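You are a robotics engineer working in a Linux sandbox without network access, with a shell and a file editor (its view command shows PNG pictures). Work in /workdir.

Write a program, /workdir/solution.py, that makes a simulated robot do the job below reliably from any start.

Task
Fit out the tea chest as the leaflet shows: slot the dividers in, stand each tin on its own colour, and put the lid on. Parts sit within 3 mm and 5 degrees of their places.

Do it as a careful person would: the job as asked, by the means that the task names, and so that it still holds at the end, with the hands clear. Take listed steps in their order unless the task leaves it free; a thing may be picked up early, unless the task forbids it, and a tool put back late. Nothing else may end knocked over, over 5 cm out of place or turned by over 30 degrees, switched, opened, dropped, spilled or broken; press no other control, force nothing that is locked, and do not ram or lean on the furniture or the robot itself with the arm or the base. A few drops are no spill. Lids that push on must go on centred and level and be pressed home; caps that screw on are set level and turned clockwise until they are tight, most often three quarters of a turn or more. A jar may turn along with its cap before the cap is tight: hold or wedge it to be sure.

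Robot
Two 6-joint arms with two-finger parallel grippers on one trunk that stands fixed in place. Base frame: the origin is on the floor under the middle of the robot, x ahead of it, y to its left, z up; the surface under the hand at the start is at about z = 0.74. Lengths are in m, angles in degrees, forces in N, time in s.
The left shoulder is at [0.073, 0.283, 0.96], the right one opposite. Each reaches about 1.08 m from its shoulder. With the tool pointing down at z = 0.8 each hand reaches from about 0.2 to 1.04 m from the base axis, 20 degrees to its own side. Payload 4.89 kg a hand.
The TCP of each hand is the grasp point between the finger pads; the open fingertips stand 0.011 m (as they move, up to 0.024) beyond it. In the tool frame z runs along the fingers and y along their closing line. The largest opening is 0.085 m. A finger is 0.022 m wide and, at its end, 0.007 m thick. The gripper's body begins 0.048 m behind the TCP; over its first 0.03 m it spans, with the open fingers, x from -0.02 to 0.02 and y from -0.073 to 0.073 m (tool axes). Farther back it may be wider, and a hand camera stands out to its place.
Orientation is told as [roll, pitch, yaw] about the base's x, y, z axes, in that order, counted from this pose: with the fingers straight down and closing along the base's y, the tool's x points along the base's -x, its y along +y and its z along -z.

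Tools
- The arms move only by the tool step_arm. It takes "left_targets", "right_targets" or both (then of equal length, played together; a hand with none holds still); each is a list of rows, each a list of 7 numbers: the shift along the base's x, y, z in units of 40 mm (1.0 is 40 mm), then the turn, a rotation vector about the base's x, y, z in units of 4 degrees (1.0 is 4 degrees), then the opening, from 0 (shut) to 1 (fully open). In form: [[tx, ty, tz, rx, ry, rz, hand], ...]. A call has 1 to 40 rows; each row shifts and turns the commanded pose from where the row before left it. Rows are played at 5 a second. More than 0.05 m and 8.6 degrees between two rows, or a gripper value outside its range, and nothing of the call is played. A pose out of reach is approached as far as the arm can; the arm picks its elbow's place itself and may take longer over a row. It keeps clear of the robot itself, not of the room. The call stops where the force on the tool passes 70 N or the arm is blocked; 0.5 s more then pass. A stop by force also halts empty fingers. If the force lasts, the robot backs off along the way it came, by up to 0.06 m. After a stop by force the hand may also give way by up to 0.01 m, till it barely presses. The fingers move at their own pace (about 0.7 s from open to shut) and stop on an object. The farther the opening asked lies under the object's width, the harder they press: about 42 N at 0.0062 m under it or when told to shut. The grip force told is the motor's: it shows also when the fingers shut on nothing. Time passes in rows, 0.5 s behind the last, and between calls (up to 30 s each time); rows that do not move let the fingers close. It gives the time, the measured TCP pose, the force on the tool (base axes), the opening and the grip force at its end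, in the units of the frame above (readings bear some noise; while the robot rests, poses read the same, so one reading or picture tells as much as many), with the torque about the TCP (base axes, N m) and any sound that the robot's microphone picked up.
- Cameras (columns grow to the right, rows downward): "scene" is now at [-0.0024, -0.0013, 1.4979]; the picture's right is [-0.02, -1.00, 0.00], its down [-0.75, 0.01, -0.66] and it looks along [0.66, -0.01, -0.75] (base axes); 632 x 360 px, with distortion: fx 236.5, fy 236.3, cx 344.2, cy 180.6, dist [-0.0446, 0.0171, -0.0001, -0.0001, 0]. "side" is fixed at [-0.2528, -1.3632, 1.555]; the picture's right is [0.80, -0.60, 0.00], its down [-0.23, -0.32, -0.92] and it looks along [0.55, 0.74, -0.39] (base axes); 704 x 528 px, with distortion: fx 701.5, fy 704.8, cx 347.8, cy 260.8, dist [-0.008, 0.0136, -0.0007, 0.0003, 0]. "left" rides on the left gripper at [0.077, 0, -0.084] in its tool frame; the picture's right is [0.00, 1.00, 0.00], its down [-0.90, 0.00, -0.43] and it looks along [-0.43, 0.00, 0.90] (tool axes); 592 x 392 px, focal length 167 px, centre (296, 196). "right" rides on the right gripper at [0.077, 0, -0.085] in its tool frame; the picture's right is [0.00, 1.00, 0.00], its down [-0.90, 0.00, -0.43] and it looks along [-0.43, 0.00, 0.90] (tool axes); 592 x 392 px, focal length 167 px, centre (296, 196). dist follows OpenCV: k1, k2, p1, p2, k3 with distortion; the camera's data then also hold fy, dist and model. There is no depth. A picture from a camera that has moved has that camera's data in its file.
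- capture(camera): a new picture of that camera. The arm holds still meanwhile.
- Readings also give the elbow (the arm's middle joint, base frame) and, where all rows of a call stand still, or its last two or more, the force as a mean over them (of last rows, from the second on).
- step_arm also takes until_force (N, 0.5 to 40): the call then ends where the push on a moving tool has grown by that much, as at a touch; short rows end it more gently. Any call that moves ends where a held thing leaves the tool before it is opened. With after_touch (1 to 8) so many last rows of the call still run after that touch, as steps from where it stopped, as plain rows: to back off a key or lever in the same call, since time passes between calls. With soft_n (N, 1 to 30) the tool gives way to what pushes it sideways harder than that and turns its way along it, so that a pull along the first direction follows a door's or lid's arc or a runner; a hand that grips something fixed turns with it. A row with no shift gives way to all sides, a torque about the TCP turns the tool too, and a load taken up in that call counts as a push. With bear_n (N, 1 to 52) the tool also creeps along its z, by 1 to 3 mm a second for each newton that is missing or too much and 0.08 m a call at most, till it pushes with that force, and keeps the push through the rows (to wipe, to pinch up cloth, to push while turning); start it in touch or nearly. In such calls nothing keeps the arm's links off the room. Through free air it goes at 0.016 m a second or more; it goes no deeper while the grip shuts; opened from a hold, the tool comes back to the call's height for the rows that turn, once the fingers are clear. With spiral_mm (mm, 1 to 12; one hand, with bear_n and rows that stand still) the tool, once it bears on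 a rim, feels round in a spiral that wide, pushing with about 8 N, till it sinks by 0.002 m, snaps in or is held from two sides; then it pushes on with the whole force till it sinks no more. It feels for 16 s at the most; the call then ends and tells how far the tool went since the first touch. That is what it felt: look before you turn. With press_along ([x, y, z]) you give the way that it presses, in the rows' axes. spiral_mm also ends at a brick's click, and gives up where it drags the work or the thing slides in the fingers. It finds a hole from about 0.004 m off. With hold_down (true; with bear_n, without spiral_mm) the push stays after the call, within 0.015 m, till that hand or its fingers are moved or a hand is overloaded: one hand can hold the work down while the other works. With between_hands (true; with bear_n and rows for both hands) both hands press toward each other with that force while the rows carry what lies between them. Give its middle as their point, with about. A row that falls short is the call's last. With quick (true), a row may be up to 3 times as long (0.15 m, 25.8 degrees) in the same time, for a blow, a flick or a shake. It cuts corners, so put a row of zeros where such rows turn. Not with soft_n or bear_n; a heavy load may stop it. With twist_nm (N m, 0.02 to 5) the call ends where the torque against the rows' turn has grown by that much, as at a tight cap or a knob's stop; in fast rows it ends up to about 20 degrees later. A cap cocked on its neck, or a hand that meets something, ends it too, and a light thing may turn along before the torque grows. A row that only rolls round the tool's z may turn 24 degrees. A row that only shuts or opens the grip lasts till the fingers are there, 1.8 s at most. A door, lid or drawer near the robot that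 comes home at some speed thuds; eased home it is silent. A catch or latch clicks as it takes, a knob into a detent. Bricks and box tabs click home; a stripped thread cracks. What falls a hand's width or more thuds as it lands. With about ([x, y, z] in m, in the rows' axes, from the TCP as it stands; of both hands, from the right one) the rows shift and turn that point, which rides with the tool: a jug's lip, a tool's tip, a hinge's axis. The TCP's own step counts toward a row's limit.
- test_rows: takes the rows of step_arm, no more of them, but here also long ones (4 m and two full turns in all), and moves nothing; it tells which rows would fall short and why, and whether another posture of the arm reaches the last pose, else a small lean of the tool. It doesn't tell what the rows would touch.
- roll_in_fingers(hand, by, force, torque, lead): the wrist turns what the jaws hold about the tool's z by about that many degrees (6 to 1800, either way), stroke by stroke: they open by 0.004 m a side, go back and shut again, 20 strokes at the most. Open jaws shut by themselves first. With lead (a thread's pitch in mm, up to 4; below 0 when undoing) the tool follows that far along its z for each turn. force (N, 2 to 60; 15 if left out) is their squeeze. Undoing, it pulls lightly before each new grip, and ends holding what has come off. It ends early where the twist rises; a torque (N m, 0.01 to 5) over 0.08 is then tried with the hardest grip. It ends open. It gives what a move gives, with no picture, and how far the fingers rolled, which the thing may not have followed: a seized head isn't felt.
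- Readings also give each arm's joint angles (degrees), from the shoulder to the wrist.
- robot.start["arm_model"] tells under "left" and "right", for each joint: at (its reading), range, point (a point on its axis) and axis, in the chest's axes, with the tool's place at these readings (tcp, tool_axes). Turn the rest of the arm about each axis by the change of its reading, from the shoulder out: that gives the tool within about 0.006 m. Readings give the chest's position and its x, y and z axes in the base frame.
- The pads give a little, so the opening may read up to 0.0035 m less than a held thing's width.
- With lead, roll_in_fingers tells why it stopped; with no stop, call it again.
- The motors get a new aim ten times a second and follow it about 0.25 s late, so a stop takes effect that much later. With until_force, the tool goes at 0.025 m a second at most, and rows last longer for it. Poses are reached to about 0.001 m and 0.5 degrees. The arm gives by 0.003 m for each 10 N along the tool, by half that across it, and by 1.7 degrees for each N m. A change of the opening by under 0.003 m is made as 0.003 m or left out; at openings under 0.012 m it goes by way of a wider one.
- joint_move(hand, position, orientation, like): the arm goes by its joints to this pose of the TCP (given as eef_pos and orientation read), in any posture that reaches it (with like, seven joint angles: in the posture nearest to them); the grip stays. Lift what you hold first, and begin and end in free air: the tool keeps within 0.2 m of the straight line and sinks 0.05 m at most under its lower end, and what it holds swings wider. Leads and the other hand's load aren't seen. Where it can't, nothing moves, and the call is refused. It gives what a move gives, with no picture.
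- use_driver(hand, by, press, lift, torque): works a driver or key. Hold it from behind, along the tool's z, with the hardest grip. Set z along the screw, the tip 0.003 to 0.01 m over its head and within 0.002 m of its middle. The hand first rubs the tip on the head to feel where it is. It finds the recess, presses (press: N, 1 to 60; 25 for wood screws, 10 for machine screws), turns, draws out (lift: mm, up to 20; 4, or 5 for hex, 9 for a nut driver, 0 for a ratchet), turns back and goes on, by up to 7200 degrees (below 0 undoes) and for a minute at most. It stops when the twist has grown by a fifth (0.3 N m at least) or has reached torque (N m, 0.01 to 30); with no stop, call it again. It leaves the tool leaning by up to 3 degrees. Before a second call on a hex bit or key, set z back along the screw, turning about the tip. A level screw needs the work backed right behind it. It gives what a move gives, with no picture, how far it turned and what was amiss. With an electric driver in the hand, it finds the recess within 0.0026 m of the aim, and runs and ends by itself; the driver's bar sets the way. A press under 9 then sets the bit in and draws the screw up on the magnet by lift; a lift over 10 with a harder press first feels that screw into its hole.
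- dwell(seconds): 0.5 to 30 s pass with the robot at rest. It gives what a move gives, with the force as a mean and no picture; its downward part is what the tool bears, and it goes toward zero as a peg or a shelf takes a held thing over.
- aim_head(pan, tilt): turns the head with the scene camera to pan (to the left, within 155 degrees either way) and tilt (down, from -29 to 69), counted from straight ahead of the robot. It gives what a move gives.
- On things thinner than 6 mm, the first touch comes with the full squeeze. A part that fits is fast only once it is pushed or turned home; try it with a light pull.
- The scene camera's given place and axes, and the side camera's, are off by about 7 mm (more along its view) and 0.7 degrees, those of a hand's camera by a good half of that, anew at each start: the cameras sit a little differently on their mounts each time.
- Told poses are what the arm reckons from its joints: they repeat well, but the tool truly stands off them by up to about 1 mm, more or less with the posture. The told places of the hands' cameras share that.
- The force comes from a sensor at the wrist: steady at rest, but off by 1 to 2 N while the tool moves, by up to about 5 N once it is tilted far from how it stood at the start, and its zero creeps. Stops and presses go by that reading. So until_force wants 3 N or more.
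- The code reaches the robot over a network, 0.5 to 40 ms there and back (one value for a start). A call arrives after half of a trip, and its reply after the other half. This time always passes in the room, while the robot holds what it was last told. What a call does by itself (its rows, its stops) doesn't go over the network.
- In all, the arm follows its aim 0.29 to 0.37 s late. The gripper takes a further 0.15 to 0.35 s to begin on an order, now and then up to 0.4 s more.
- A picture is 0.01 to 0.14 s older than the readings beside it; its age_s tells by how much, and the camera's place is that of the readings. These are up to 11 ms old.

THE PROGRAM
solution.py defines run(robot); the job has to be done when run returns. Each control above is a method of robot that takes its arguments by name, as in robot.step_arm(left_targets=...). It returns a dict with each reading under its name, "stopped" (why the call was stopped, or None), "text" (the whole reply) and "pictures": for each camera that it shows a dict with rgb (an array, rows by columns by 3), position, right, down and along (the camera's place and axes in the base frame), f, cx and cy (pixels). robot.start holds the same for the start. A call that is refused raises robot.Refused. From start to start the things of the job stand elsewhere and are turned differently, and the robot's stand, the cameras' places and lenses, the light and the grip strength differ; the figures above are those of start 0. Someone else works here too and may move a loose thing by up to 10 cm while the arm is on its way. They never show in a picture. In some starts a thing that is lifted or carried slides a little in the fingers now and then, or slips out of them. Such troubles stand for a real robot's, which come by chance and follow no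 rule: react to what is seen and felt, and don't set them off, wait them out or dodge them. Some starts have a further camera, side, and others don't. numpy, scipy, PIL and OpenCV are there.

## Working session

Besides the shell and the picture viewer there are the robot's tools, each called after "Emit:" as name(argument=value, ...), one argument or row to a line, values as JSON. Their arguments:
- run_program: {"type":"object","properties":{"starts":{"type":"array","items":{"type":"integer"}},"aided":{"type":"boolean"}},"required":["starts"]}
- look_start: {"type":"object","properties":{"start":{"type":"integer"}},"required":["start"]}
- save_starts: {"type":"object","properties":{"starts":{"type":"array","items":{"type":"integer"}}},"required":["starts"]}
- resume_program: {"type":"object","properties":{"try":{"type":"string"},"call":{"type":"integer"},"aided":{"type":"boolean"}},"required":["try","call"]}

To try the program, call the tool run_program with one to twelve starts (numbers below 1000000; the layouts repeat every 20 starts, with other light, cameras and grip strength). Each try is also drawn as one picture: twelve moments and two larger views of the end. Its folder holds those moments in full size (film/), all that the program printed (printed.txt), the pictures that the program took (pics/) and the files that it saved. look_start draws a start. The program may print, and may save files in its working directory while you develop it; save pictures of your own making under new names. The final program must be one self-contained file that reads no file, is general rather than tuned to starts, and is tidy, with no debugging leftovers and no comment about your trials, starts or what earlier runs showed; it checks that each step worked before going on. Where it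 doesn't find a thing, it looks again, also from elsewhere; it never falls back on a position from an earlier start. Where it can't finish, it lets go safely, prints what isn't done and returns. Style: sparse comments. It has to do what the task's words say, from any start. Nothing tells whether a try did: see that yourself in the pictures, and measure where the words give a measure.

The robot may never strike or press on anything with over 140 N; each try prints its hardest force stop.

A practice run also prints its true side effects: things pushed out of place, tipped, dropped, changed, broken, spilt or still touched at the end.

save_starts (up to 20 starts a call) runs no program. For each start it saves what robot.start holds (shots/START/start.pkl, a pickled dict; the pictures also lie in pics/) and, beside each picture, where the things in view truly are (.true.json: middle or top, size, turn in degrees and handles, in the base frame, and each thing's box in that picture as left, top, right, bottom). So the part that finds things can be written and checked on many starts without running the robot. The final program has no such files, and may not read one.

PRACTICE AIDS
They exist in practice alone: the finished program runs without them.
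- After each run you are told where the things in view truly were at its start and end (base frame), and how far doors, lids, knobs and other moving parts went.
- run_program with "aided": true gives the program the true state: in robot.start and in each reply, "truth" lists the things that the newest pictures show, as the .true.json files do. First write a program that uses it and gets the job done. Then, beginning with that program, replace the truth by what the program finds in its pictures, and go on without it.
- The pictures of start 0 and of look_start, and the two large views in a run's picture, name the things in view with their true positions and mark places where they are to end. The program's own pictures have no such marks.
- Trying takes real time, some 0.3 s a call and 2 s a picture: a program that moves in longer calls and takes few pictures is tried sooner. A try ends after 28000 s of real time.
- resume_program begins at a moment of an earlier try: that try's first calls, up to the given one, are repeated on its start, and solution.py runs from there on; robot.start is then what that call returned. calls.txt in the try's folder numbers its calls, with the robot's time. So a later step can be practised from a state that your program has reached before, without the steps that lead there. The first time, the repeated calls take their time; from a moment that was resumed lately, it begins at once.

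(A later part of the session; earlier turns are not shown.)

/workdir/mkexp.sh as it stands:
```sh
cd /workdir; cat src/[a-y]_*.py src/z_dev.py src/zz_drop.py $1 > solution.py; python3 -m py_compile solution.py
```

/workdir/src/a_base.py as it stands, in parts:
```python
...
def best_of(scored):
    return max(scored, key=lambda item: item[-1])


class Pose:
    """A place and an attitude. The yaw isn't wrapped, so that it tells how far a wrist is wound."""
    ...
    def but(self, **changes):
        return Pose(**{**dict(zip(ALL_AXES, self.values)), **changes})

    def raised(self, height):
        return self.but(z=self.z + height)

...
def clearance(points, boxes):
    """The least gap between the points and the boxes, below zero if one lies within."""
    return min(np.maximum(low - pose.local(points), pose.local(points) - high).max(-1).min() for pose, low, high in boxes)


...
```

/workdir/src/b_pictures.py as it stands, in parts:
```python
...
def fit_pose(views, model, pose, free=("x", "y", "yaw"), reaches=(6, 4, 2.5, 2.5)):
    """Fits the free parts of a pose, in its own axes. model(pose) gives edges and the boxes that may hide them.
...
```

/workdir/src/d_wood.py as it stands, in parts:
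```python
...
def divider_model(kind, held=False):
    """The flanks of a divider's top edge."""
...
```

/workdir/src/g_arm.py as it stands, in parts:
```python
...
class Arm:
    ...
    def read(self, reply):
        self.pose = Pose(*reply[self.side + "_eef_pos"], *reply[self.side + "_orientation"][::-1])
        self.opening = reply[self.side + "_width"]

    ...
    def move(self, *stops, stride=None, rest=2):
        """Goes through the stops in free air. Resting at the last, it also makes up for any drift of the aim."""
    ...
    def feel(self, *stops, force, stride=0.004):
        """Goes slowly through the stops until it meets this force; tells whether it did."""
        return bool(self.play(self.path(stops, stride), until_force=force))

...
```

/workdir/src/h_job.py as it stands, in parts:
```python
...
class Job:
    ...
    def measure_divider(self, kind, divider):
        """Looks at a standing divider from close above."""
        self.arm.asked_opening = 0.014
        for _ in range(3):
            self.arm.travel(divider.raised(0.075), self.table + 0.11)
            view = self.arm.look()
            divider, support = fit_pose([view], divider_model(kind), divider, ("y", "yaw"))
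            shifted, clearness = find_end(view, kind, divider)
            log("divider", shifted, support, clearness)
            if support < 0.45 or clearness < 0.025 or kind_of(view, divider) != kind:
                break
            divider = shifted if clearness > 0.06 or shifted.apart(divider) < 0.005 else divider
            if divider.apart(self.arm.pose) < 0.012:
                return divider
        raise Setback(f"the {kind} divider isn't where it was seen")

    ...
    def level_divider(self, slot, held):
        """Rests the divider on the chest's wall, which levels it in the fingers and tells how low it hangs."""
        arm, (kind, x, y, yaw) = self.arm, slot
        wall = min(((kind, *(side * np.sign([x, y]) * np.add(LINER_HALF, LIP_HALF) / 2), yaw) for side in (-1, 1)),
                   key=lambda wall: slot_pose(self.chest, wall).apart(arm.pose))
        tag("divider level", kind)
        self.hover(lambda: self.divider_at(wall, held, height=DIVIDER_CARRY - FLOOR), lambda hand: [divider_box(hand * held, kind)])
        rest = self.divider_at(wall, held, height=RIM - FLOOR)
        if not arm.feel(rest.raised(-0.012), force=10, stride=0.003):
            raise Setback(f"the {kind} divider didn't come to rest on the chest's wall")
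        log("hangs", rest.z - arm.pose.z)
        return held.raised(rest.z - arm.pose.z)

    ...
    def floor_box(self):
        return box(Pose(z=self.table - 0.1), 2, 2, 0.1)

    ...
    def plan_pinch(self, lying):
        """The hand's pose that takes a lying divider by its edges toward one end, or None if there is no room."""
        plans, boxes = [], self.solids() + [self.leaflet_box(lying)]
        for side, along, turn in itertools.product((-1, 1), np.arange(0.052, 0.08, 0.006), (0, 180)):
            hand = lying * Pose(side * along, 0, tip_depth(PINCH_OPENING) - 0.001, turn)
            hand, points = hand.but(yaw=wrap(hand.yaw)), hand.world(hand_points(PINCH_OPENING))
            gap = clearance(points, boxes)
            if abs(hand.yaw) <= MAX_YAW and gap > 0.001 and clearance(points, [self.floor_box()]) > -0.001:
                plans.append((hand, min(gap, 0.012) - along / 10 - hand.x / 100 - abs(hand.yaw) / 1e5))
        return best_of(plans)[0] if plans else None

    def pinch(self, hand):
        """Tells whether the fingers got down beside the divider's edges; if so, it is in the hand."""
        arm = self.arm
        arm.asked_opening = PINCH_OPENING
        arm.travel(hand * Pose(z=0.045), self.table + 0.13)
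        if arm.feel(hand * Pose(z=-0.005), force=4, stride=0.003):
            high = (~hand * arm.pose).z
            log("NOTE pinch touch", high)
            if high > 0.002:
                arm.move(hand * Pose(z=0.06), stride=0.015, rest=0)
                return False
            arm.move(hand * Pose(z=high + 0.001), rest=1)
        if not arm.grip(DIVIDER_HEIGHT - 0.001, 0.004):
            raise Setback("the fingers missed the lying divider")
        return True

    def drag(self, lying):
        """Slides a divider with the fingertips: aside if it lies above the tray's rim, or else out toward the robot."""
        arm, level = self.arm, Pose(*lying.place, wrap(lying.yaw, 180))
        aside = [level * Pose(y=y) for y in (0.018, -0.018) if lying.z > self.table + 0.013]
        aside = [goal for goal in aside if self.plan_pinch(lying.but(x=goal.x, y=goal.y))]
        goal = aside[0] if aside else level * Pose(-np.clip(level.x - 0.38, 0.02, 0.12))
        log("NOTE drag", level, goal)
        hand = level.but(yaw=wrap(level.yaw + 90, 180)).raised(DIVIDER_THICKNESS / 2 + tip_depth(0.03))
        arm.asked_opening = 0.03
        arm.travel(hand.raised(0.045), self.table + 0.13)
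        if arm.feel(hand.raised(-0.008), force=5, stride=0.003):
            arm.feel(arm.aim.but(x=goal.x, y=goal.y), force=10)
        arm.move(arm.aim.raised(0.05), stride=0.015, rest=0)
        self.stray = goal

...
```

```bash
cd /workdir && cat src/b_pictures.py src/c_chest.py src/d_wood.py
```

```text
# ---------------------------------------------------------------- pictures

class View:
    """A picture with its camera. mount corrects the told place: a shift and a turn in the camera's axes."""

    def __init__(self, picture, mount=(0,) * 6, gain=1.0, opening=None):
        self.picture, self.opening = picture, opening
        self.rgb = picture["rgb"].astype(np.float32) * np.float32(gain)
        self.smooth = cv2.GaussianBlur(self.rgb, (0, 0), 0.7)
        u, _, v = np.linalg.svd(np.array([picture[axis] for axis in ("right", "down", "along")], float))
        self.told_axes = u @ v
        self.remount(mount)

    def remount(self, mount):
        self.eye = np.asarray(self.picture["position"], float) + np.asarray(mount[:3]) @ self.told_axes
        self.axes = Rotation.from_rotvec(mount[3:], degrees=True).as_matrix() @ self.told_axes

    def project(self, points):
        picture = self.picture
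        seen = (np.asarray(points, float) - self.eye) @ self.axes.T
        xy = seen[..., :2] / np.maximum(seen[..., 2:], 1e-4)
        if picture.get("dist") is not None:
            r2 = np.minimum((xy ** 2).sum(-1, keepdims=True), 3)
            xy = xy * (1 + picture["dist"][0] * r2 + picture["dist"][1] * r2 ** 2)
        return xy * [picture["f"], picture.get("fy", picture["f"])] + [picture["cx"] - 0.5, picture["cy"] - 0.5]

    def shows(self, pixels):
        """Which pixels lie in the picture and beside the camera's own gripper."""
        height, width = self.rgb.shape[:2]
        u, v = pixels[..., 0], pixels[..., 1]
        inside = (u > 4) & (u < width - 5) & (v > 4) & (v < height - 5)
        if self.opening is None:
            return inside
        f = self.picture["f"]
        x, y = np.abs(u - self.picture["cx"]) / f, (v - self.picture["cy"]) / f
        past_tips = y < 0.04 + 0.8 * self.opening + 0.55 * np.maximum(x - 0.52, 0)
        between = (x < self.opening * 3.9 - 0.035) & (y < 0.7)
        return inside & (past_tips | between)

    def sees(self, points, boxes=()):
        return self.shows(self.project(points)) & unblocked(self.eye, points, boxes)

    def sample(self, pixels, sharp=False):
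        grid = np.clip(pixels, -9, 9999).astype(np.float32).reshape(len(pixels), -1, 2)
        image = self.rgb if sharp else self.smooth
        colours = cv2.remap(image, grid[..., 0], grid[..., 1], cv2.INTER_LINEAR, borderMode=cv2.BORDER_REPLICATE)
        return colours.reshape(*pixels.shape[:-1], 3)

    def colour(self, points, boxes=()):
        """The median colour at those of the points that are in sight, or None."""
        seen = self.sees(points, boxes)
        return np.median(self.sample(self.project(points[seen])), 0) if seen.sum() >= 3 else None

    def plan(self, middle, half, step):
        """The level plane around a pose as a map, x along the columns and y along the rows.

        Returns its points, their colours and which of them the picture shows.
        """
        axis = np.arange(-round(half / step), round(half / step) + 1) * step
        x, y = np.meshgrid(middle.x + axis, middle.y + axis)
        points = np.stack([x, y, np.full_like(x, middle.z)], -1)
        pixels = self.project(points)
        return points, self.sample(pixels, sharp=True), self.shows(pixels)


def tint(rgb, light=0.3):
    """Colour features that depend little on shade."""
    logs = np.log(np.asarray(rgb, np.float32) + 8)
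    return np.stack([logs[..., 0] - logs[..., 1], logs[..., 2] - logs[..., 1], light * logs.mean(-1)], -1)


def likeness(rgb, colour, spread, light=0.3):
    return np.exp(-((tint(rgb, light) - tint(colour, light)) ** 2).sum(-1) / (2 * spread ** 2))


# ---------------------------------------------------------------- edge fitting
# An edge model is an array of rows: point, tangent, outward direction, colour step outward (zeros: any step).

WIDE_REACHES = (16, 10, 6, 4, 2.5, 2.5)


def edge_line(start, end, outward, contrast=(0, 0, 0), count=9):
    start, end = np.array(start, float), np.array(end, float)
    tangent = (end - start) / np.linalg.norm(end - start)
    step = np.array(contrast, float) / max(np.linalg.norm(contrast), 1e-9)
    return np.hstack([np.linspace(start, end, count), np.tile(np.r_[tangent, outward, step], (count, 1))])


def edge_rectangle(middle, half, contrast=(0, 0, 0), count=9, part=0.8):
    sides = []
    for outward in np.array([[1.0, 0, 0], [0, 1, 0], [-1, 0, 0], [0, -1, 0]]):
        centre = middle + outward * [*half, 0]
        along = np.cross(UP, outward) * [*half, 0] * part
        sides.append(edge_line(centre - along, centre + along, outward, contrast, count))
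    return np.vstack(sides)


def circle(count):
    angles = np.arange(count) * 2 * np.pi / count
    return np.c_[np.cos(angles), np.sin(angles), np.zeros(count)]


def edge_circle(radius, height, count=72):
    outward = circle(count)
    return np.hstack([radius * outward + height * UP, np.cross(UP, outward), outward, 0 * outward])


class Sighting:
    """Where a picture shows the edges of a model, looked for within reach pixels of the given pose."""

    def __init__(self, view, edges, pose, reach, boxes=()):
        edges = edges[view.sees(pose.world(edges[:, :3]), boxes)]
        points = pose.world(edges[:, :3])
        pixels = view.project(points)
        self.view, self.expected = view, len(edges)
        self.edges, self.pixels, self.normals = edges, pixels, pixels
        if not self.expected:
            return
        along, outward = (view.project(points + 1e-4 * edges[:, k:k + 3] @ pose.axes.T) - pixels for k in (3, 6))
        along /= np.linalg.norm(along, axis=1, keepdims=True) + 1e-12
        normals = along[:, ::-1] * [1, -1]
        normals *= np.sign((normals * outward).sum(1, keepdims=True))
        offsets = np.arange(-reach - 0.75, reach + 0.76, 0.25)
        line = pixels[:, None] + offsets[:, None] * normals[:, None]
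        profile = sum(view.sample(line + shift * along[:, None]) for shift in (-1, 0, 1)) / 3
        slope, offsets = profile[:, 6:] - profile[:, :-6], offsets[3:-3]
        signed = (slope * edges[:, None, 9:]).sum(-1)
        strength = np.where(edges[:, 9:].any(1)[:, None], signed, np.linalg.norm(slope, axis=-1))
        peaks = np.zeros_like(strength)
        middle = strength[:, 1:-1]
        peaks[:, 1:-1] = middle * (middle >= strength[:, :-2]) * (middle >= strength[:, 2:])
        best = (peaks * (1 - 0.5 * (offsets / reach) ** 2)).argmax(1)
        top = peaks[np.arange(len(best)), best]
        weight = np.clip(strength - 0.7 * top[:, None], 0, None) * (np.abs(offsets - offsets[best, None]) < 1.6)
        shift = (weight * offsets).sum(1) / (weight.sum(1) + 1e-9)
        found = top > 3
        self.edges, self.normals = edges[found], normals[found]
        self.pixels = (pixels + shift[:, None] * normals)[found]

    def misses(self, pose):
        return ((self.view.project(pose.world(self.edges[:, :3])) - self.pixels) * self.normals).sum(1)

    def support(self, pose):
        return (np.abs(self.misses(pose)) < 0.8).sum() / max(self.expected, 1)


def fit_pose(views, model, pose, free=("x", "y", "yaw"), reaches=(6, 4, 2.5, 2.5)):
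    """Fits the free parts of a pose, in its own axes. model(pose) gives edges and the boxes that may hide them.

    Returns the pose and the share of its visible edges that the pictures bear out.
    """
    unit = np.array([0.001 if name in ("x", "y", "z") else 0.5 for name in free])

    def shifted(change):
        return pose * Pose(**dict(zip(free, change * unit)))

    def misses(change):
        trial = shifted(change)
        return np.concatenate([sighting.misses(trial) for sighting in sightings] + [0.02 * change])

    for reach in reaches:
        edges, boxes = model(pose)
        sightings = [Sighting(view, edges, pose, reach, boxes) for view in views]
        if sum(len(sighting.edges) for sighting in sightings) < 10:
            return pose, 0.0
        pose = shifted(least_squares(misses, np.zeros(len(free)), loss="cauchy", f_scale=reach / 6).x)
    return pose, min(sighting.support(pose) for sighting in sightings)


# ---------------------------------------------------------------- the chest

def chest_boxes(chest, slots=(), teas=()):
    boxes = walls(chest, np.subtract(LIP_HALF, 0.001), 0.008, RIM)
    boxes += [divider_box(slot_pose(chest, slot), slot[0]) for slot in slots]
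    return boxes + [part for tea in teas for part in tin_boxes(cell_pose(chest, tea))]


def chest_model(slots=(), teas=(), others=()):
    """The chest with these slots and cells filled; others are further boxes in the way."""
    parts = [edge_rectangle(np.r_[PATCH_PITCH * (column, row), FLOOR], PATCH_HALF, CREAM - colour, 7)
             for tea, (column, row, colour) in TEAS.items() if tea not in teas]
    if slots:
        parts.append(edge_rectangle(UP * RIM, LINER_HALF, count=36, part=0.93))
        parts.append(edge_rectangle(UP * SHOULDER, CHEST_HALF, count=24, part=0.93))
    edges = np.vstack(parts)
    return lambda pose: (edges, chest_boxes(pose, slots, teas) + list(others))


def chest_probes(teas):
    """Points of the chest and the colours that they show from above."""
    probes = []
    for tea, (column, row, colour) in TEAS.items():
        z, spread = (FLOOR + TIN_HEIGHT, 0.011) if tea in teas else (FLOOR, 0.014)
        probes += [(*(CELL_PITCH * (column, row) + (dx, dy)), z, *tint(colour))
                   for dx in (-spread, spread) for dy in (-spread, spread)]
    rim = edge_rectangle(UP * RIM, np.add(LINER_HALF, 0.005), count=5)
    return np.array(probes + [(*point, *tint(WOOD)) for point in rim[:, :3]])


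def correlation(seen, expected, weight):
    """Normalised correlation over the first axis, each colour feature about its own mean."""
    count = weight.sum(0) + 1e-6
    seen, expected = (weight * (a - (weight * a).sum(0) / count) for a in (seen, expected))
    energy = ((seen ** 2).sum((0, -1)) + 0.3) * ((expected ** 2).sum((0, -1)) + 0.3)
    return (seen * expected).sum((0, -1)) / np.sqrt(energy)


def search_chest(view, near, half, teas=(), yaws=np.arange(-180, 180, 10), step=0.006):
    """The pose at which the picture is most like the chest, and how like it is."""
    probes, margin = chest_probes(teas), int(0.15 / step)
    maps = {}
    for z in set(probes[:, 2]):
        points, rgb, valid = view.plan(near.raised(z), half + margin * step, step)
        maps[z] = tint(cv2.blur(rgb, (3, 3))), valid[..., None].astype(np.float32)
    size = len(points) - 2 * margin
    best, best_score = near, -1
    for yaw in yaws:
        corners = np.round(Pose(yaw=yaw).world(probes[:, :3]) / step).astype(int) + margin
        seen, weight = (np.array([maps[z][k][row:row + size, column:column + size]
                                  for z, (column, row, _) in zip(probes[:, 2], corners)]) for k in (0, 1))
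        score = correlation(seen, probes[:, None, None, 3:].astype(np.float32), weight)
        score *= np.minimum(weight.mean((0, -1)) / 0.6, 1)
        row, column = np.unravel_index(score.argmax(), score.shape)
        if score[row, column] > best_score:
            best, best_score = Pose(*points[row + margin, column + margin, :2], near.z, yaw), score[row, column]
    if step > 0.003:
        return search_chest(view, best, 0.012, teas, best.yaw + np.arange(-10, 11, 2), 0.002)
    return best, float(best_score)


def calibrate(views, chests):
    """The camera's mount and the chest's pose that agree with several views of the empty chest."""
    model, state = chest_model(), np.r_[np.zeros(6), chests[-1].values[:4]]
    unit = np.array([0.001] * 3 + [0.2] * 3 + [0.001] * 3 + [0.5])

    def misses(change):
        trial = state + change * unit
        for view in views:
            view.remount(trial[:6])
        return np.concatenate([sighting.misses(Pose(*trial[6:])) for sighting in sightings])

    for _ in range(3):
        sightings = [Sighting(view, model(chest)[0], chest, 2.5, chest_boxes(chest))
                     for view, chest in zip(views, chests)]
        state = state + unit * least_squares(misses, np.zeros(10), loss="cauchy", f_scale=0.5).x
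        misses(np.zeros(10))
        chests = [Pose(*state[6:])] * len(views)
    return state[:6], chests[0], min(sighting.support(chests[0]) for sighting in sightings)


def white_balance(views, chest):
    """The gains that bring the lines between the patches to their nominal colour."""
    lines = chest.world(edge_rectangle(UP * FLOOR, CELL_PITCH / 2, count=15, part=2)[:, :3])
    colours = [view.colour(lines, chest_boxes(chest)) for view in views]
    return CREAM / np.median([colour for colour in colours if colour is not None], 0)


# ---------------------------------------------------------------- dividers, lid and wall

def ridges(rgb, colour, step, width, light):
    """How much each place of a map looks like a strip of wood of this colour, under this width."""
    rgb = cv2.GaussianBlur(rgb, (0, 0), 0.001 / step)
    warmth = np.maximum(rgb[..., 0] - 0.8 * rgb[..., 2], 0)
    disc = cv2.getStructuringElement(cv2.MORPH_ELLIPSE, (int(width / step) | 1,) * 2)
    above = cv2.morphologyEx(warmth, cv2.MORPH_TOPHAT, disc)
    crest = np.clip(4 * warmth / (cv2.dilate(warmth, disc) + 1) - 2.4, 0, 1)
    return np.minimum(above / (warmth + 16) / 0.25, 1) * crest * likeness(rgb, colour, 0.25, light)


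def sweep(feature, points, lines, yaws, step, allowed):
    """The best pose on a map for a figure of weighted lines (start, end, weight), and its score."""
    radius = int(0.16 / step)
    dots = np.vstack([np.c_[np.linspace(start, end, 150), np.full(150, weight / 150)] for start, end, weight in lines])
    best, best_score = None, -np.inf
    for yaw in yaws:
        kernel = np.zeros((2 * radius + 1,) * 2, np.float32)
        columns, rows = np.round(dots[:, :2] @ Pose(yaw=yaw).axes[:2, :2].T / step).astype(int).T + radius
        np.add.at(kernel, (rows, columns), dots[:, 2])
        score = cv2.filter2D(feature.astype(np.float32), -1, kernel, borderType=cv2.BORDER_CONSTANT) * allowed
        at = np.unravel_index(score.argmax(), score.shape)
        if score[at] > best_score:
            best, best_score = Pose(*points[at], yaw), float(score[at])
    return best, best_score


def search_divider(view, kind, near, half, avoid=(), yaws=np.arange(-90, 90, 1.5), step=0.0015):
    points, rgb, valid = view.plan(near.raised(DIVIDER_HEIGHT), half + 0.1, step)
    clear = outside(points, avoid, 0.004)
    end = DIVIDER_LENGTH[kind] / 2
    lines = [((-end, 0), (end, 0), 1)]
    lines += [((side * (end + 0.002), 0), (side * (end + 0.009), 0), -0.15) for side in (-1, 1)]
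    allowed = clear & (np.abs(points - near.place)[..., :2] < half).all(-1)
    strips = ridges(rgb, DIVIDER_COLOUR[kind], step, 0.018, 0.5) * valid * clear
    pose, score = sweep(strips, points, lines, yaws, step, allowed)
    return pose.raised(-DIVIDER_HEIGHT), score


def kind_of(view, divider):
    """The long dividers are of dark wood and the short ones of light wood."""
    colour = view.colour(divider.world(np.linspace((-0.08, 0, DIVIDER_HEIGHT), (0.08, 0, DIVIDER_HEIGHT), 60)))
    return None if colour is None else "long" if colour[1] < 62 else "short"


def divider_model(kind, held=False):
    """The flanks of a divider's top edge."""
    end, side, top = DIVIDER_LENGTH[kind] / 2 - 0.008, DIVIDER_THICKNESS / 2, DIVIDER_HEIGHT
    fall = (0, 0, 0) if held else (-1, -0.4, 0.2) if kind == "long" else (-1, -1, -1)
    edges = np.vstack([edge_line((-end, sign * side, top), (end, sign * side, top), (0, sign, 0), fall, 50)
                       for sign in (-1, 1)])
    return lambda pose: (edges[np.abs(np.abs(edges[:, 0]) - 0.031) > 0.006], ())


def find_end(view, kind, pose, reach=0.02, step=0.00025):
    """The divider's pose, shifted along itself to where its near end shows, and how clearly it does."""
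    along = np.arange(-reach - 0.01, reach + 0.01, step) - DIVIDER_LENGTH[kind] / 2
    x, y = np.meshgrid(along, [-0.004, -0.0008, 0, 0.0008, 0.004])
    pixels = view.project(pose.world(np.dstack([x, y, 0 * x + DIVIDER_HEIGHT])))
    colours = tint(view.sample(pixels) + 6, 0.5)
    strip = colours[1:4].mean(0)
    relief = np.tanh(np.minimum(*(np.linalg.norm(strip - colours[k], axis=1) for k in (0, 4))) / 0.15)
    wide, fine = int(0.01 / step), int(0.0015 / step)
    jumps = np.zeros(len(along))
    for k in range(fine, len(along) - fine):
        jumps[k] = np.tanh(np.linalg.norm(strip[k:k + fine].mean(0) - strip[k - fine:k].mean(0)) / 0.4)
    best, best_score = 0, -1.0
    for k in np.flatnonzero(view.shows(pixels[2, wide - 2 * fine:-wide - 2 * fine])) + wide:
        rise = relief[k:k + wide].mean() - relief[k - 2 * fine:k].mean()
        score = max(jumps[k] - jumps[k + 2 * fine:k + 2 * wide].max(), 0) * rise
        if score > best_score:
            best, best_score = along[k] - step / 2 + DIVIDER_LENGTH[kind] / 2, float(score)
    return pose * Pose(best), best_score


def search_lid(view, near, half, avoid=(), step=0.002):
    points, rgb, valid = view.plan(near.raised(LID_HEIGHT), half + 0.13, step)
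    clear = outside(points, avoid)
    x, y = np.subtract(LID_HALF, LID_WALL / 2)
    corners = [(x, y), (-x, y), (-x, -y), (x, -y)]
    lines = [(corners[k - 1], corners[k], 0.25) for k in range(4)]
    strips = ridges(rgb, WOOD, step, 0.012, 0.3) * valid * clear
    pose, score = sweep(strips, points, lines, np.arange(-180, 0, 1.5), step, clear)
    return pose.raised(-LID_HEIGHT), score


def lid_model(pose):
    inner = edge_rectangle(UP * LID_HEIGHT, np.subtract(LID_HALF, LID_WALL), (1, 0.3, -0.3), 30, 0.92)
    outer = edge_rectangle(UP * LID_HEIGHT, LID_HALF, (-0.8, 0.3, 0.5), 30, 0.92)
    return np.vstack([inner, outer]), [box(pose, 0.013, 0.013, KNOB_TOP)]


def measure_lid(views, guesses):
    """The lid's pose that the views bear out best, tilted only if it clearly is, and how well they do."""
    fits = []
    for guess in guesses:
        level = fit_pose(views, lid_model, guess, ALL_AXES[:4], WIDE_REACHES)
        tilted, support = fit_pose(views, lid_model, level[0], ALL_AXES, WIDE_REACHES)
        fits += [level, (tilted, support - 0.07)]
    return best_of(fits)


def search_wall(view, table, step=0.003):
    """Where on the left the green table ends at the wall, and how clearly it does."""
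    points, rgb, valid = view.plan(Pose(0.65, 0.65, table), 0.24, step)
    redness = cv2.GaussianBlur(tint(rgb)[..., 0], (0, 0), 1)
    rise = (np.clip(redness[6:] - redness[:-6], -0.1, 0.25) * valid[3:-3]).mean(1)
    row = np.convolve(rise, np.ones(5), "same").argmax()
    return points[row + 3, 0, 1], float(rise[row])
```

```bash
cd /workdir && cat src/e_tins.py src/f_fallen.py src/z_dev.py src/zz_drop.py exp_div.py exp_topple.py dnote.py
```

```text
# ---------------------------------------------------------------- the tins

TOP_RADIUS, TOP_EDGE = 0.0217, 0.055
GREY = np.array([1.14, 1.0, 0.86])
# The hue of each tin's top, and how far shade and glare may shift it.
HUES = {"camomile": (49, 18), "ginger": (27, 18), "rooibos": (8, 18), "assam": (219, 25),
        "sencha": (183, 30), "mint": (114, 45), "rose": (335, 70), "berry": (277, 50)}
NAME_SCALES = (0.77, 0.805)


def search_discs(view, near, half, step=0.00125):
    """The places of tins whose tops show round, on the level of a pose and around it, the clearest first."""
    points, rgb, valid = view.plan(near.raised(TIN_HEIGHT), half + TOP_RADIUS, step)
    dy, dx = np.gradient(np.log(cv2.GaussianBlur(rgb, (0, 0), 1) + 20), axis=(0, 1))
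    slope = ((dx + 1j * dy) ** 2).sum(-1) * valid / ((dx ** 2 + dy ** 2).sum(-1) + 0.03 ** 2)
    radius = TOP_RADIUS / step
    axis = np.arange(-round(radius) - 2, round(radius) + 3)
    offset = axis + 1j * axis[:, None]
    ring = np.exp(-0.5 * ((np.abs(offset) - radius) / 0.6) ** 2 + 2j * np.angle(offset))
    ring /= np.abs(ring).sum()
    score = sum(cv2.filter2D(part(slope).astype(np.float32), -1, part(ring).astype(np.float32),
                             borderType=cv2.BORDER_CONSTANT) for part in (np.real, np.imag))
    peaks = (score > 0.45) & (score >= cv2.dilate(score, (np.abs(offset) < 1.8 * radius).astype(np.uint8)))
    return [Pose(x, y, near.z) for x, y, _ in points[peaks][np.argsort(-score[peaks])]]


def teas_like(colour):
    """The teas whose tins may show this colour, each with how far it is off."""
    if colour is None:
        return {}
    hue, saturation, value = cv2.cvtColor(np.float32([[colour / GREY]]), cv2.COLOR_RGB2HSV)[0, 0]
    misses = {tea: abs(wrap(hue - usual)) / spread for tea, (usual, spread) in HUES.items() if saturation * value > 8}
    return {tea: miss for tea, miss in {**misses, "oolong": saturation * value / 28}.items() if miss < 1}


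def top_colour(view, tin):
    return view.colour(tin.world(np.vstack([radius * circle(36) for radius in (0.015, 0.018)]) + UP * TIN_HEIGHT))


def tin_model(pose):
    return edge_circle(TOP_RADIUS, TOP_EDGE), ()


def name_points(pose, scale=1.0, margin=0):
    x, y = np.meshgrid(np.arange(-45 - margin, 46 + margin), np.arange(-15 - margin, 16 + margin))
    return pose.world(np.dstack([x, y, 0 * x]) * 0.0005 * scale)


def lettering(view, points):
    grey = np.log(view.sample(view.project(points)).mean(-1) + 20)
    return grey - cv2.GaussianBlur(grey, (0, 0), 5)


def read_patches(views, chest):
    """The name printed on each patch, as a template for the same name on its tin."""
    names = {}
    for tea, (column, row, _) in TEAS.items():
        points = name_points(chest * Pose(*(PATCH_PITCH * (column, row)), FLOOR))
        shares = [view.sees(points[::5, ::5].reshape(-1, 3), chest_boxes(chest)).mean() for view in views]
        names[tea] = np.mean([lettering(view, points) for view, share in zip(views, shares) if share == max(shares)], 0)
    return names


def read_name(view, tin, name):
    """The tin's pose, turned as the name on its top runs, and how well that name matches."""
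    def match(yaw, scale, detail=lambda image: image):
        seen = lettering(view, name_points(tin.but(yaw=yaw) * Pose(z=TIN_HEIGHT), scale, 4))
        return float(cv2.matchTemplate(detail(seen), detail(name), cv2.TM_CCOEFF_NORMED).max())

    rough = max(range(0, 360, 5), key=lambda yaw: match(yaw, NAME_SCALES[1]))
    trials = [(rough + flip + change, scale) for flip in (0, 180) for change in range(-5, 6) for scale in NAME_SCALES]
    yaw, scale = max(trials, key=lambda trial: match(*trial) + match(*trial, lambda image: np.diff(image, axis=1)))
    return tin.but(yaw=wrap(yaw)), match(yaw, scale)


def identify(view, tin, names):
    """The tea that a tin's colour and name tell, the tin's pose with the name's turn, and how well the name matches."""
    misses = teas_like(top_colour(view, tin))
    readings = [(tea, *read_name(view, tin, names[tea])) for tea in misses]
    return max(readings, key=lambda reading: reading[2] - 0.25 * misses[reading[0]], default=(None, tin, 0.0))


# ---------------------------------------------------------------- things that have fallen
# Here a pose is that of the thing's centre: a tin's with z toward its top, a divider's with z out of its upper face.

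# The hue of each tin's paint and its spread, its least saturation, and its least chroma before the chest's wood.
PAINTS = {"camomile": (48, 11, 0.5, 44), "ginger": (25, 9, 0.6, 68), "rooibos": (7, 12, 0.5, 32),
          "assam": (220, 20, 0.25, 14), "sencha": (172, 28, 0.27, 14), "mint": (108, 32, 0.33, 18),
          "rose": (347, 27, 0.2, 22), "berry": (286, 32, 0.22, 12)}
BAND = 0.016
# The hue of each wood and its spread, and its least and greatest brightness.
TIMBERS = {"long": (20, 10, 22, 100), "short": (36.5, 4.5, 50, 255)}
NOTCH = {"long": 0.031, "short": 0.029}


def outline(view, points):
    """The mask of the picture that the convex hull of the points covers."""
    mask = np.zeros(view.rgb.shape[:2], np.uint8)
    hull = cv2.convexHull(np.int32(np.clip(view.project(points), -2000, 2000) * 16))
    return cv2.fillConvexPoly(mask, hull, 1, shift=4)


def hsv(view):
    return cv2.split(cv2.cvtColor(view.smooth / np.float32(GREY), cv2.COLOR_RGB2HSV))


def beside(view, boxes):
    """Which pixels show neither the gripper nor any of the boxes."""
    shown = view.shows(np.indices(view.rgb.shape[:2])[::-1].transpose(1, 2, 0))
    return shown & (sum(outline(view, corners(solid)) for solid in boxes) == 0)


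def laid_out(views, images, points):
    """What an image for each of the views holds at the points of a map."""
    return np.array([cv2.remap(image, np.float32(view.project(points)), None, cv2.INTER_NEAREST)
                     for view, image in zip(views, images)])


def fit_outline(views, images, shape, near, bounds):
    """The pose, within bounds about another, at which a shape's outline takes in most of the images, and how much."""
    areas = [outline(view, near.world(shape)).sum() + 1 for view in views]

    def pose_at(changes):
        return Pose(*near.values + Pose(**dict(zip(bounds, changes))).values)

    def loss(changes):
        points = pose_at(changes).world(shape)
        return -np.mean([cv2.sumElems(image * outline(view, points))[0] / area
                         for view, image, area in zip(views, images, areas)])

    best = differential_evolution(loss, list(bounds.values()), popsize=14, maxiter=80, tol=0.002, seed=0, polish=False)
    return pose_at(best.x), -best.fun


def paint(view, tea, chest):
    """For each pixel: 1 for this tea's paint, a little under 0 for anything else, 0 where that can't be told."""
    hue, saturation, value = hsv(view)
    chroma = saturation * value
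    before_wood = outline(view, corners(box(chest, *CHEST_HALF, RIM)))
    paints = {name: (np.abs(wrap(hue - usual)) < spread) & (saturation > least) & (chroma > faintest / (2 - before_wood))
              for name, (usual, spread, least, faintest) in PAINTS.items()}
    paints["rose"] &= (saturation < 0.5) & (value > 55)
    paints["oolong"] = (value < 34) & (chroma < 8)
    told = beside(view, [box(cell_pose(chest, tea), *np.add(PATCH_HALF, 0.002), 0)])
    return np.float32(np.where(paints[tea], 1, np.where(sum(paints.values()), -0.05, -0.3)) * told)


def search_paint(views, tea, chest, near, step=0.004):
    """Where a blot of this paint and of a tin's size shows best, on the level of a pose and the nearer to it the better."""
    points = views[0].plan(Pose(0.55, 0.2, near.z), 0.36, step)[0]
    maps = laid_out(views, [paint(view, tea, chest) for view in views], points)
    painted = (maps > 0).sum(0) / ((maps != 0).sum(0) + 0.3)
    score = cv2.GaussianBlur(painted, (0, 0), 0.016 / step) - cv2.GaussianBlur(painted, (0, 0), 0.045 / step)
    score /= 1 + (np.linalg.norm(points - near.place, axis=-1) / 0.2) ** 2
    return Pose(*points[np.unravel_index(score.argmax(), score.shape)]) if score.max() > 0.02 else None


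def fit_fallen(views, tea, chest, near):
    """The tin's pose at which its outline takes in its paint best, and how well."""
    rims = np.vstack([TIN_RADIUS * circle(16) + end * UP * TIN_HEIGHT / 2 for end in (-1, 1)])
    bounds = dict(x=(-0.05, 0.05), y=(-0.05, 0.05), z=(0, 0.055), yaw=(-110, 110), roll=(-110, 110))
    return fit_outline(views, [paint(view, tea, chest) for view in views], rims, Pose(*near.place), bounds)


def line_contrast(colours, gap):
    """How much each sample of each row stands out from like colours on both its sides."""
    before, on, after = colours[:, :-2 * gap], colours[:, gap:-gap], colours[:, 2 * gap:]
    return np.maximum(np.linalg.norm(on - (before + after) / 2, axis=-1) - np.linalg.norm(before - after, axis=-1), 0)


def band_shows(views, tin):
    """How clearly a metal band runs round the tin where it would if this end were its top."""
    heights, around = BAND + np.arange(-0.007, 0.0071, 0.0005), circle(48)
    points = tin.world(TIN_RADIUS * around[:, None] + heights[:, None] * UP)
    lines = []
    for view in views:
        toward = view.eye - points[:, 0]
        facing = ((around @ tin.axes.T) * toward).sum(1) > 0.3 * np.linalg.norm(toward, axis=1)
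        colours = tint(view.sample(view.project(points), sharp=True))[facing & view.sees(points[:, 0])]
        lines.append(line_contrast(colours, 5).sum(0).max())
    return sum(lines)


def search_room(view, table, step=0.004):
    """The place in front of the things that has the most bare table around it."""
    points, rgb, valid = view.plan(Pose(0.38, 0.12, table), 0.2, step)
    colours = tint(cv2.GaussianBlur(rgb, (0, 0), 1.5), 0.12)
    bare = valid & (np.linalg.norm(colours - np.median(colours[valid & (points[..., 0] > 0.3)], 0), axis=-1) < 0.09)
    room = cv2.distanceTransform(np.uint8(bare), cv2.DIST_L2, 5) * step
    score = np.minimum(room, 0.08) - 0.15 * np.linalg.norm(points[..., :2] - (0.38, 0.12), axis=-1)
    at = np.unravel_index(score.argmax(), score.shape)
    return Pose(*points[at]), float(room[at])


def tin_grips():
    """Poses of the hand in a tin's frame that take it by its sides or by its ends, each with the width gripped."""
    for spin in range(0, 360, 10):
        for roll in (90, -90):
            yield Pose(yaw=spin, roll=roll) * Pose(z=0.018), TIN_HEIGHT
        for slope in range(-170, 181, 10):
            back = 0.012 + 0.011 * abs(np.cos(np.radians(slope))) ** 3
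            for shift in np.linspace(-1, 1, 5) * (0.011 + 0.008 * abs(np.sin(np.radians(slope)))):
                yield Pose(z=shift, yaw=spin, pitch=slope) * Pose(z=back), 2 * TIN_RADIUS


def set_down(held, room):
    """The hand's pose that stands the held tin at a place if the wrist can lean so far, or else lays it across."""
    x, y, z = held.axes[:, 2]
    pitches = [wrap(tilt - np.degrees(np.arctan2(x, z))) for tilt in (0, 90, -90, 180)]
    hand = Pose() if abs(y) > 0.7 else Pose(yaw=-90, pitch=next(pitch for pitch in pitches if -43 < pitch < 53))
    tin = hand * held
    height = TIN_HEIGHT / 2 if abs(tin.axes[2, 2]) > 0.7 else TIN_RADIUS
    return Pose(*room.raised(height).place - tin.place, hand.yaw, hand.pitch)


def timber(view, kind, boxes):
    """For each pixel: 1 for the wood of this kind of divider, under 0 for anything else, 0 where that can't be told."""
    hue, saturation, value = hsv(view)
    usual, spread, darkest, brightest = TIMBERS[kind]
    wood = (np.abs(hue - usual) < spread) & (saturation > 0.15) & (value > darkest) & (value < brightest)
    return np.float32(np.where(wood, 1, -0.6) * beside(view, boxes))


def fit_lying(views, kind, near, boxes, step=0.003):
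    """The pose of a divider that lies or leans near a place on the table, and how well its wood fills its outline."""
    images, half = [timber(view, kind, boxes) for view in views], (DIVIDER_LENGTH[kind] / 2, DIVIDER_HEIGHT / 2)
    lines = [((-half[0], y), (half[0], y), 1 / 3) for y in (-0.011, 0, 0.011)]
    grids = [views[0].plan(near.raised(height), 0.24, step)[0] for height in (0.004, 0.016, 0.03, 0.045)]
    rough = best_of([sweep(laid_out(views, images, points).mean(0), points, lines, range(-90, 90, 5), step, 1)
                     for points in grids])[0]
    bounds = dict(x=(-0.04, 0.04), y=(-0.04, 0.04), z=(0.002, 0.055), yaw=(-12, 12), pitch=(-25, 25), roll=(-50, 50))
    shape = corners(box(Pose(z=-DIVIDER_THICKNESS / 2), *half, DIVIDER_THICKNESS))
    pose, score = fit_outline(views, images, shape, rough.but(z=near.z), bounds)
    edges = edge_rectangle(UP * DIVIDER_THICKNESS / 2, half, count=24, part=0.9)
    return fit_pose(views, lambda _: (edges, boxes), pose, ALL_AXES, (4, 2.5, 2.5))[0], score


def notches_show(views, kind, lying, boxes):
    """How clearly the two notches open toward the lying divider's y."""
    along = np.arange(-0.009, 0.0091, 0.0005)
    rows = [(side * NOTCH[kind], y) for side in (-1, 1) for y in (0.005, 0.009, 0.013)]
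    points = lying.world([[(x + shift, y, DIVIDER_THICKNESS / 2) for shift in along] for x, y in rows])
    total = np.zeros(len(along) - 20)
    for view in views:
        colours = tint(view.sample(view.project(points), sharp=True), 0.6)[view.sees(points[:, 18], boxes)]
        total += line_contrast(colours, 10).sum(0)
    return total.max() / len(views) / len(rows)




# ======================= practice only =======================
import pickle as _pickle, traceback as _tb, time as _time
np.set_printoptions(precision=4, suppress=True, linewidth=200)
Pose.__repr__ = lambda p: "<%.1f %.1f %.1f | %.1f %.1f %.1f>" % (*(p.place * 1000), *p.values[3:])
_S = dict(views=[], n=0, truth={}, t=0, last=None, tag=('calib',), out=[], multi={})
def _p(*a):
    _S['out'].append(' '.join(str(x) for x in a))
def log(*a):
    _p(f"[{_S['n']} {_S['t']:.0f}s]", *[round(float(x), 4) if isinstance(x, (float, np.floating)) else x for x in a])
def tag(*a):
    _S['tag'] = a
def truth(name):
    ts = [t for k, v in _S['multi'].items() if k.startswith(name) or k.endswith(name) for t in v]
    return [Pose(*t['centre'][:2], t['foot_top_z'][0], t['yaw']) for t in ts]
class _Spy:
    def __init__(s, r): s._r, s.start, s.Refused = r, r.start, r.Refused; s._truth(r.start)
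    def _truth(s, o):
        ts = o.get('truth') or []
        for k in {t['name'] for t in ts}:
            _S['multi'][k] = [t for t in ts if t['name'] == k]
        for t in ts:
            k = t['name']; v = (t['centre'], t['yaw'], t['tilt'])
            olds = _S['truth'].setdefault(k, [])
            if any(np.linalg.norm(np.subtract(old[0], v[0])) < 0.0018 and abs(old[1] - v[1]) < 2 for old in olds): continue
            if _S['n']: _p('      TRUTH', k, v)
            if 'divider' not in k: olds.clear()
            olds.append(v)
        if ts: _S['last'] = ts
    def __getattr__(s, name):
        def call(**kw):
            o = getattr(s._r, name)(**kw); _S['n'] += 1; _S['t'] = o.get('time_s', _S['t'])
            if name == 'step_arm':
                h = 'left' if 'left_targets' in kw else 'right'
                known = ('time_s', 'left_', 'right_', 'chest', 'head', 'stops so far', 'left joints allow', 'right joints allow')
                extra = [l[:230].replace('the force on the tool changed by as much as was asked; the commanded pose now lies on the row\'s line, as far along as the tool got', 'TOUCH') for l in o['text'].split('\n') if not l.startswith(known)]
                _p(f"   {_S['n']} {h[0]} {len(kw[h+'_targets'])}r", o[h+'_eef_pos'], o[h+'_orientation'], 'w', o[h+'_width'], o[h+'_gripper_force'], 'F', o[h+'_wrist_force'], o[h+'_wrist_torque'], *extra)
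            s._truth(o)
            return o
        return call
_look = Arm.look
def _look2(self):
    v = _look(self)
    name = f"w{_S['n']:03d}_{self.side[0]}.png"
    cv2.imwrite(name, v.picture['rgb'][..., ::-1])
    _S['views'].append(dict(n=_S['n'], file=name, side=self.side, picture={k: x for k, x in v.picture.items() if k != 'rgb'}, mount=self.mount, gain=self.gain, opening=self.opening, pose=self.pose.values, truth=_S['last'], tag=_S['tag']))
    return v
Arm.look = _look2
_run = run
def run(robot):
    t0 = _time.process_time()
    try: _run(_Spy(robot))
    except Exception: _p(_tb.format_exc()); print(_tb.format_exc().strip().split('\n')[-1][:150])
    finally:
        _pickle.dump(_S['views'], open('views.pkl', 'wb'))
        open('log.txt', 'w').write('\n'.join(_S['out']) + '\n')
        print('END calls', _S['n'], 'cpu', round(_time.process_time() - t0))
_play = Arm.play
def _play2(self, poses, **k):
    r = _play(self, poses, **k)
    d = (self.pose.values - self.aim.values) * [1000, 1000, 1000, 1, 1, 1]; d[3] = wrap(d[3])
    for i in range(len(_S['out']) - 1, -1, -1):
        if _S['out'][i].startswith(f"   {_S['n']} "): _S['out'][i] += ' ERR ' + ' '.join('%.1f' % a for a in d); break
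    return r
Arm.play = _play2

def _inhand(arm):
    best = None
    for t in _S['last'] or []:
        if any(w in t['name'] for w in ('tin', 'divider', 'lid')):
            p = ~arm.pose * Pose(*t['centre'], t['yaw'])
            if np.linalg.norm(p.place) < 0.07 and (best is None or np.linalg.norm(p.place) < np.linalg.norm(best[0].place)): best = p, t
    return best
_play3 = Arm.play
def _play4(self, poses, **k):
    r = _play3(self, poses, **k)
    if self.asked_opening == 0:
        b = _inhand(self)
        _p('        HELD', b and (b[1]['name'], b[0], 'tilt', b[1]['tilt']))
    return r
Arm.play = _play4

# ======================= practice only: made-up drops =======================
_D = dict(rng=None, left=None, plan=None, done={})
_grip0 = Arm.grip
def _grip1(self, width, tolerance):
    ok = _grip0(self, width, tolerance)
    key = _D.get('key')
    if ok and key is not None and _D['plan'](key) and not _D['done'].get(key):
        _D['done'][key] = True
        _D['left'] = _D['rng'].uniform(*_D.get('early',(3, 10))) if _D['rng'].random() < 0.8 else _D['rng'].uniform(10, 22)
        log('NOTE drop planned', key, _D['left'])
    return ok
Arm.grip = _grip1
class _Dropper:
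    def __init__(s, r): s._r, s.start, s.Refused = r, r.start, r.Refused
    def __getattr__(s, name):
        def call(**kw):
            if name == 'step_arm' and _D['left'] is not None:
                h = 'left' if 'left_targets' in kw else 'right'
                rows = [list(r) for r in kw[h + '_targets']]
                if rows[0][6] > 0: _D['left'] = None
                elif _D['left'] < len(rows) + 2.5:
                    k = min(int(_D['left']), len(rows)); _D['left'] = None
                    rows = (rows + [[0] * 7 for _ in range(4)])[:min(k + 3, 40)]
                    for r in rows[k:]: r[6] = (_D['w'] + 0.007) / 0.085
                    kw[h + '_targets'] = rows
                    o = dict(getattr(s._r, name)(**kw)); o['stopped'] = 'the held thing left the tool'
                    return o
                else: _D['left'] -= len(rows) + 2.5
            o = getattr(s._r, name)(**kw)
            if name == 'step_arm': _D['w'] = o[('left' if 'left_targets' in kw else 'right') + '_width']
            return o
        return call
_run2 = run
def run(robot):
    _D['rng'] = np.random.default_rng(int(abs(robot.start['left_eef_pos'][0]) * 1e4 + robot.start['pictures']['scene']['rgb'].mean() * 100) + SEED)
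    _run2(_Dropper(robot))
_attempt0 = Job.attempt
def _attempt1(self, step, *a):
    if step.__name__ in ('fit_divider', 'stand_tin', 'close_chest'): _D['key'] = (step.__name__, *a)
    return _attempt0(self, step, *a)
Job.attempt = _attempt1
SEED = 2
_D['early'] = (9, 15)
_D['plan'] = lambda key: True
def _exp(self):
    self.get_ready()
    for slot in SLOTS:
        self.attempt(self.fit_divider, slot)
        log('NOTE fitted', slot)
    self.work_with(self.right); tag('x'); self.look_down_on_chest()
Job.run = _exp
SEED = 0
_D['plan'] = lambda key: False
def _exp(self):
    rng=_D['rng']
    self.chest = search_chest(View(self.robot.start["pictures"]["scene"]), Pose(0.62, 0, self.table), 0.3)[0]
    self.left.move(self.left.aim.but(y=min(self.left.aim.y, 0.3)), rest=0)
    self.park(self.right)
    self.attempt(self.calibrate)
    self.wall, clearness = search_wall(self.look_from(Pose(0.55, 0.3, self.table + 0.33)), self.table)
    arm=self.arm
    for tea in ['oolong']+[str(t) for t in rng.permutation([t for t in TEAS if t!='oolong'])[:NT]]:
        try:
            tin,_=self.find_tin(tea)
            grasp,_=self.plan_grip(tea,tin)
            arm.travel(grasp.raised(.032),self.table+.105); self.grip_tin(tea,grasp)
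            a=rng.uniform(0,6.28); r=rng.uniform(0,.04)
            up=grasp.raised(.07); to=up.but(x=up.x+r*np.cos(a),y=min(up.y+r*np.sin(a),up.y),pitch=grasp.pitch+(rng.choice([-1,1]) if not grasp.pitch else -np.sign(grasp.pitch))*rng.uniform(48,60))
            if to.world(WRIST)[1]>self.wall-WRIST_TO_WALL or to.world(WRIST)[0]>.8: to=to.but(pitch=-to.pitch)
            to=to.but(y=to.y-max(to.world(WRIST)[1]-self.wall+WRIST_TO_WALL,0))
            arm.move(up,to); arm.asked_opening=.07; arm.load=None
            d=Pose(yaw=to.yaw).axes[:,0]*np.sign(to.pitch-grasp.pitch)*.06; d[1]=min(d[1],max(self.wall-WRIST_TO_WALL-to.world(WRIST)[1],0))
            arm.play(arm.path([to.but(x=to.x+d[0],y=to.y+d[1],pitch=to.pitch+12*np.sign(to.pitch-grasp.pitch))],.02)); self.withdraw(); arm.move(arm.aim.but(pitch=0))
            log('NOTE toppled',tea)
            self.attempt(self.stand_tin,tea)
            log('NOTE recovered',tea)
        except Trouble as e:
            log('SETBACK gave up',tea,e); self.withdraw()
Job.run = _exp
NT=3
import sys,re
for run in sys.argv[1:]:
    print('==',run); last=''
    for l in open(run+'/log.txt'):
        m=re.match(r'\s+TRUTH (.*?divider) \((.*)\)',l)
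        if m: last=m.group(2)
        if 'search chest' in l: continue
        if 'NOTE' in l or 'SETBACK' in l or 'Error' in l or 'hangs' in l or ('stopped' in l and 'TOUCH' not in l and 'left the tool' not in l):
            l=re.sub(r"drop planned \('fit_divider', \('(\w+)'.*\) ",r'drop \1 ',l)
            print(l.rstrip()[:240].replace('NOTE ',''), '  TRUE '+last if 'NOTE lying' in l or 'SETBACK' in l else '')
```

```bash
cd /workdir && cp -r src old/src_025 && python3 - <<'E'
import re
p='src/h_job.py'; s=open(p).read()
def rep(a,b):
    global s
    assert s.count(a)==1,(a,s.count(a))
    s=s.replace(a,b)
rep("""            arm.feel(arm.aim.but(x=goal.x, y=goal.y), force=10)
""","""            arm.move(arm.aim.raised(-0.002), rest=0)
            arm.feel(arm.aim.but(x=goal.x, y=goal.y), force=12)
""")
rep("clearance(points, [self.floor_box()]) > -0.001:","clearance(points, [self.floor_box()]) > -0.003:")
rep("plans.append((hand, min(gap, 0.012) - along / 10","plans.append((hand, min(gap, 0.02) - along / 10")
rep("arm.move(hand * Pose(z=high + 0.001), rest=1)","arm.move(hand * Pose(z=high + 0.0003), rest=0)")
rep("if not arm.feel(rest.raised(-0.012), force=10, stride=0.003):","if not arm.feel(rest.raised(-0.02), force=10, stride=0.003):")
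rep("""            divider, support = fit_pose([view], divider_model(kind), divider, ("y", "yaw"))
            shifted, clearness""","""            fits = [fit_pose([view], divider_model(kind, anywhere), divider, ("y", "yaw")) for anywhere in (False, True)]
            divider, support = fits[0] if fits[0][1] > 0.45 else best_of(fits)
            shifted, clearness""")
open(p,'w').write(s)
p='src/d_wood.py'; s=open(p).read()
rep('''def divider_model(kind, held=False):
    """The flanks of a divider's top edge."""''','''def divider_model(kind, anywhere=False):
    """The flanks of a divider's top edge, before the black tray or before anything."""''')
rep("fall = (0, 0, 0) if held else","fall = (0, 0, 0) if anywhere else")
open(p,'w').write(s)
E
sh mkexp.sh exp_div.py; ls runs | tail -5
```

```text
024_start19
024_start8
024_start9
025_start14
025_start8
```

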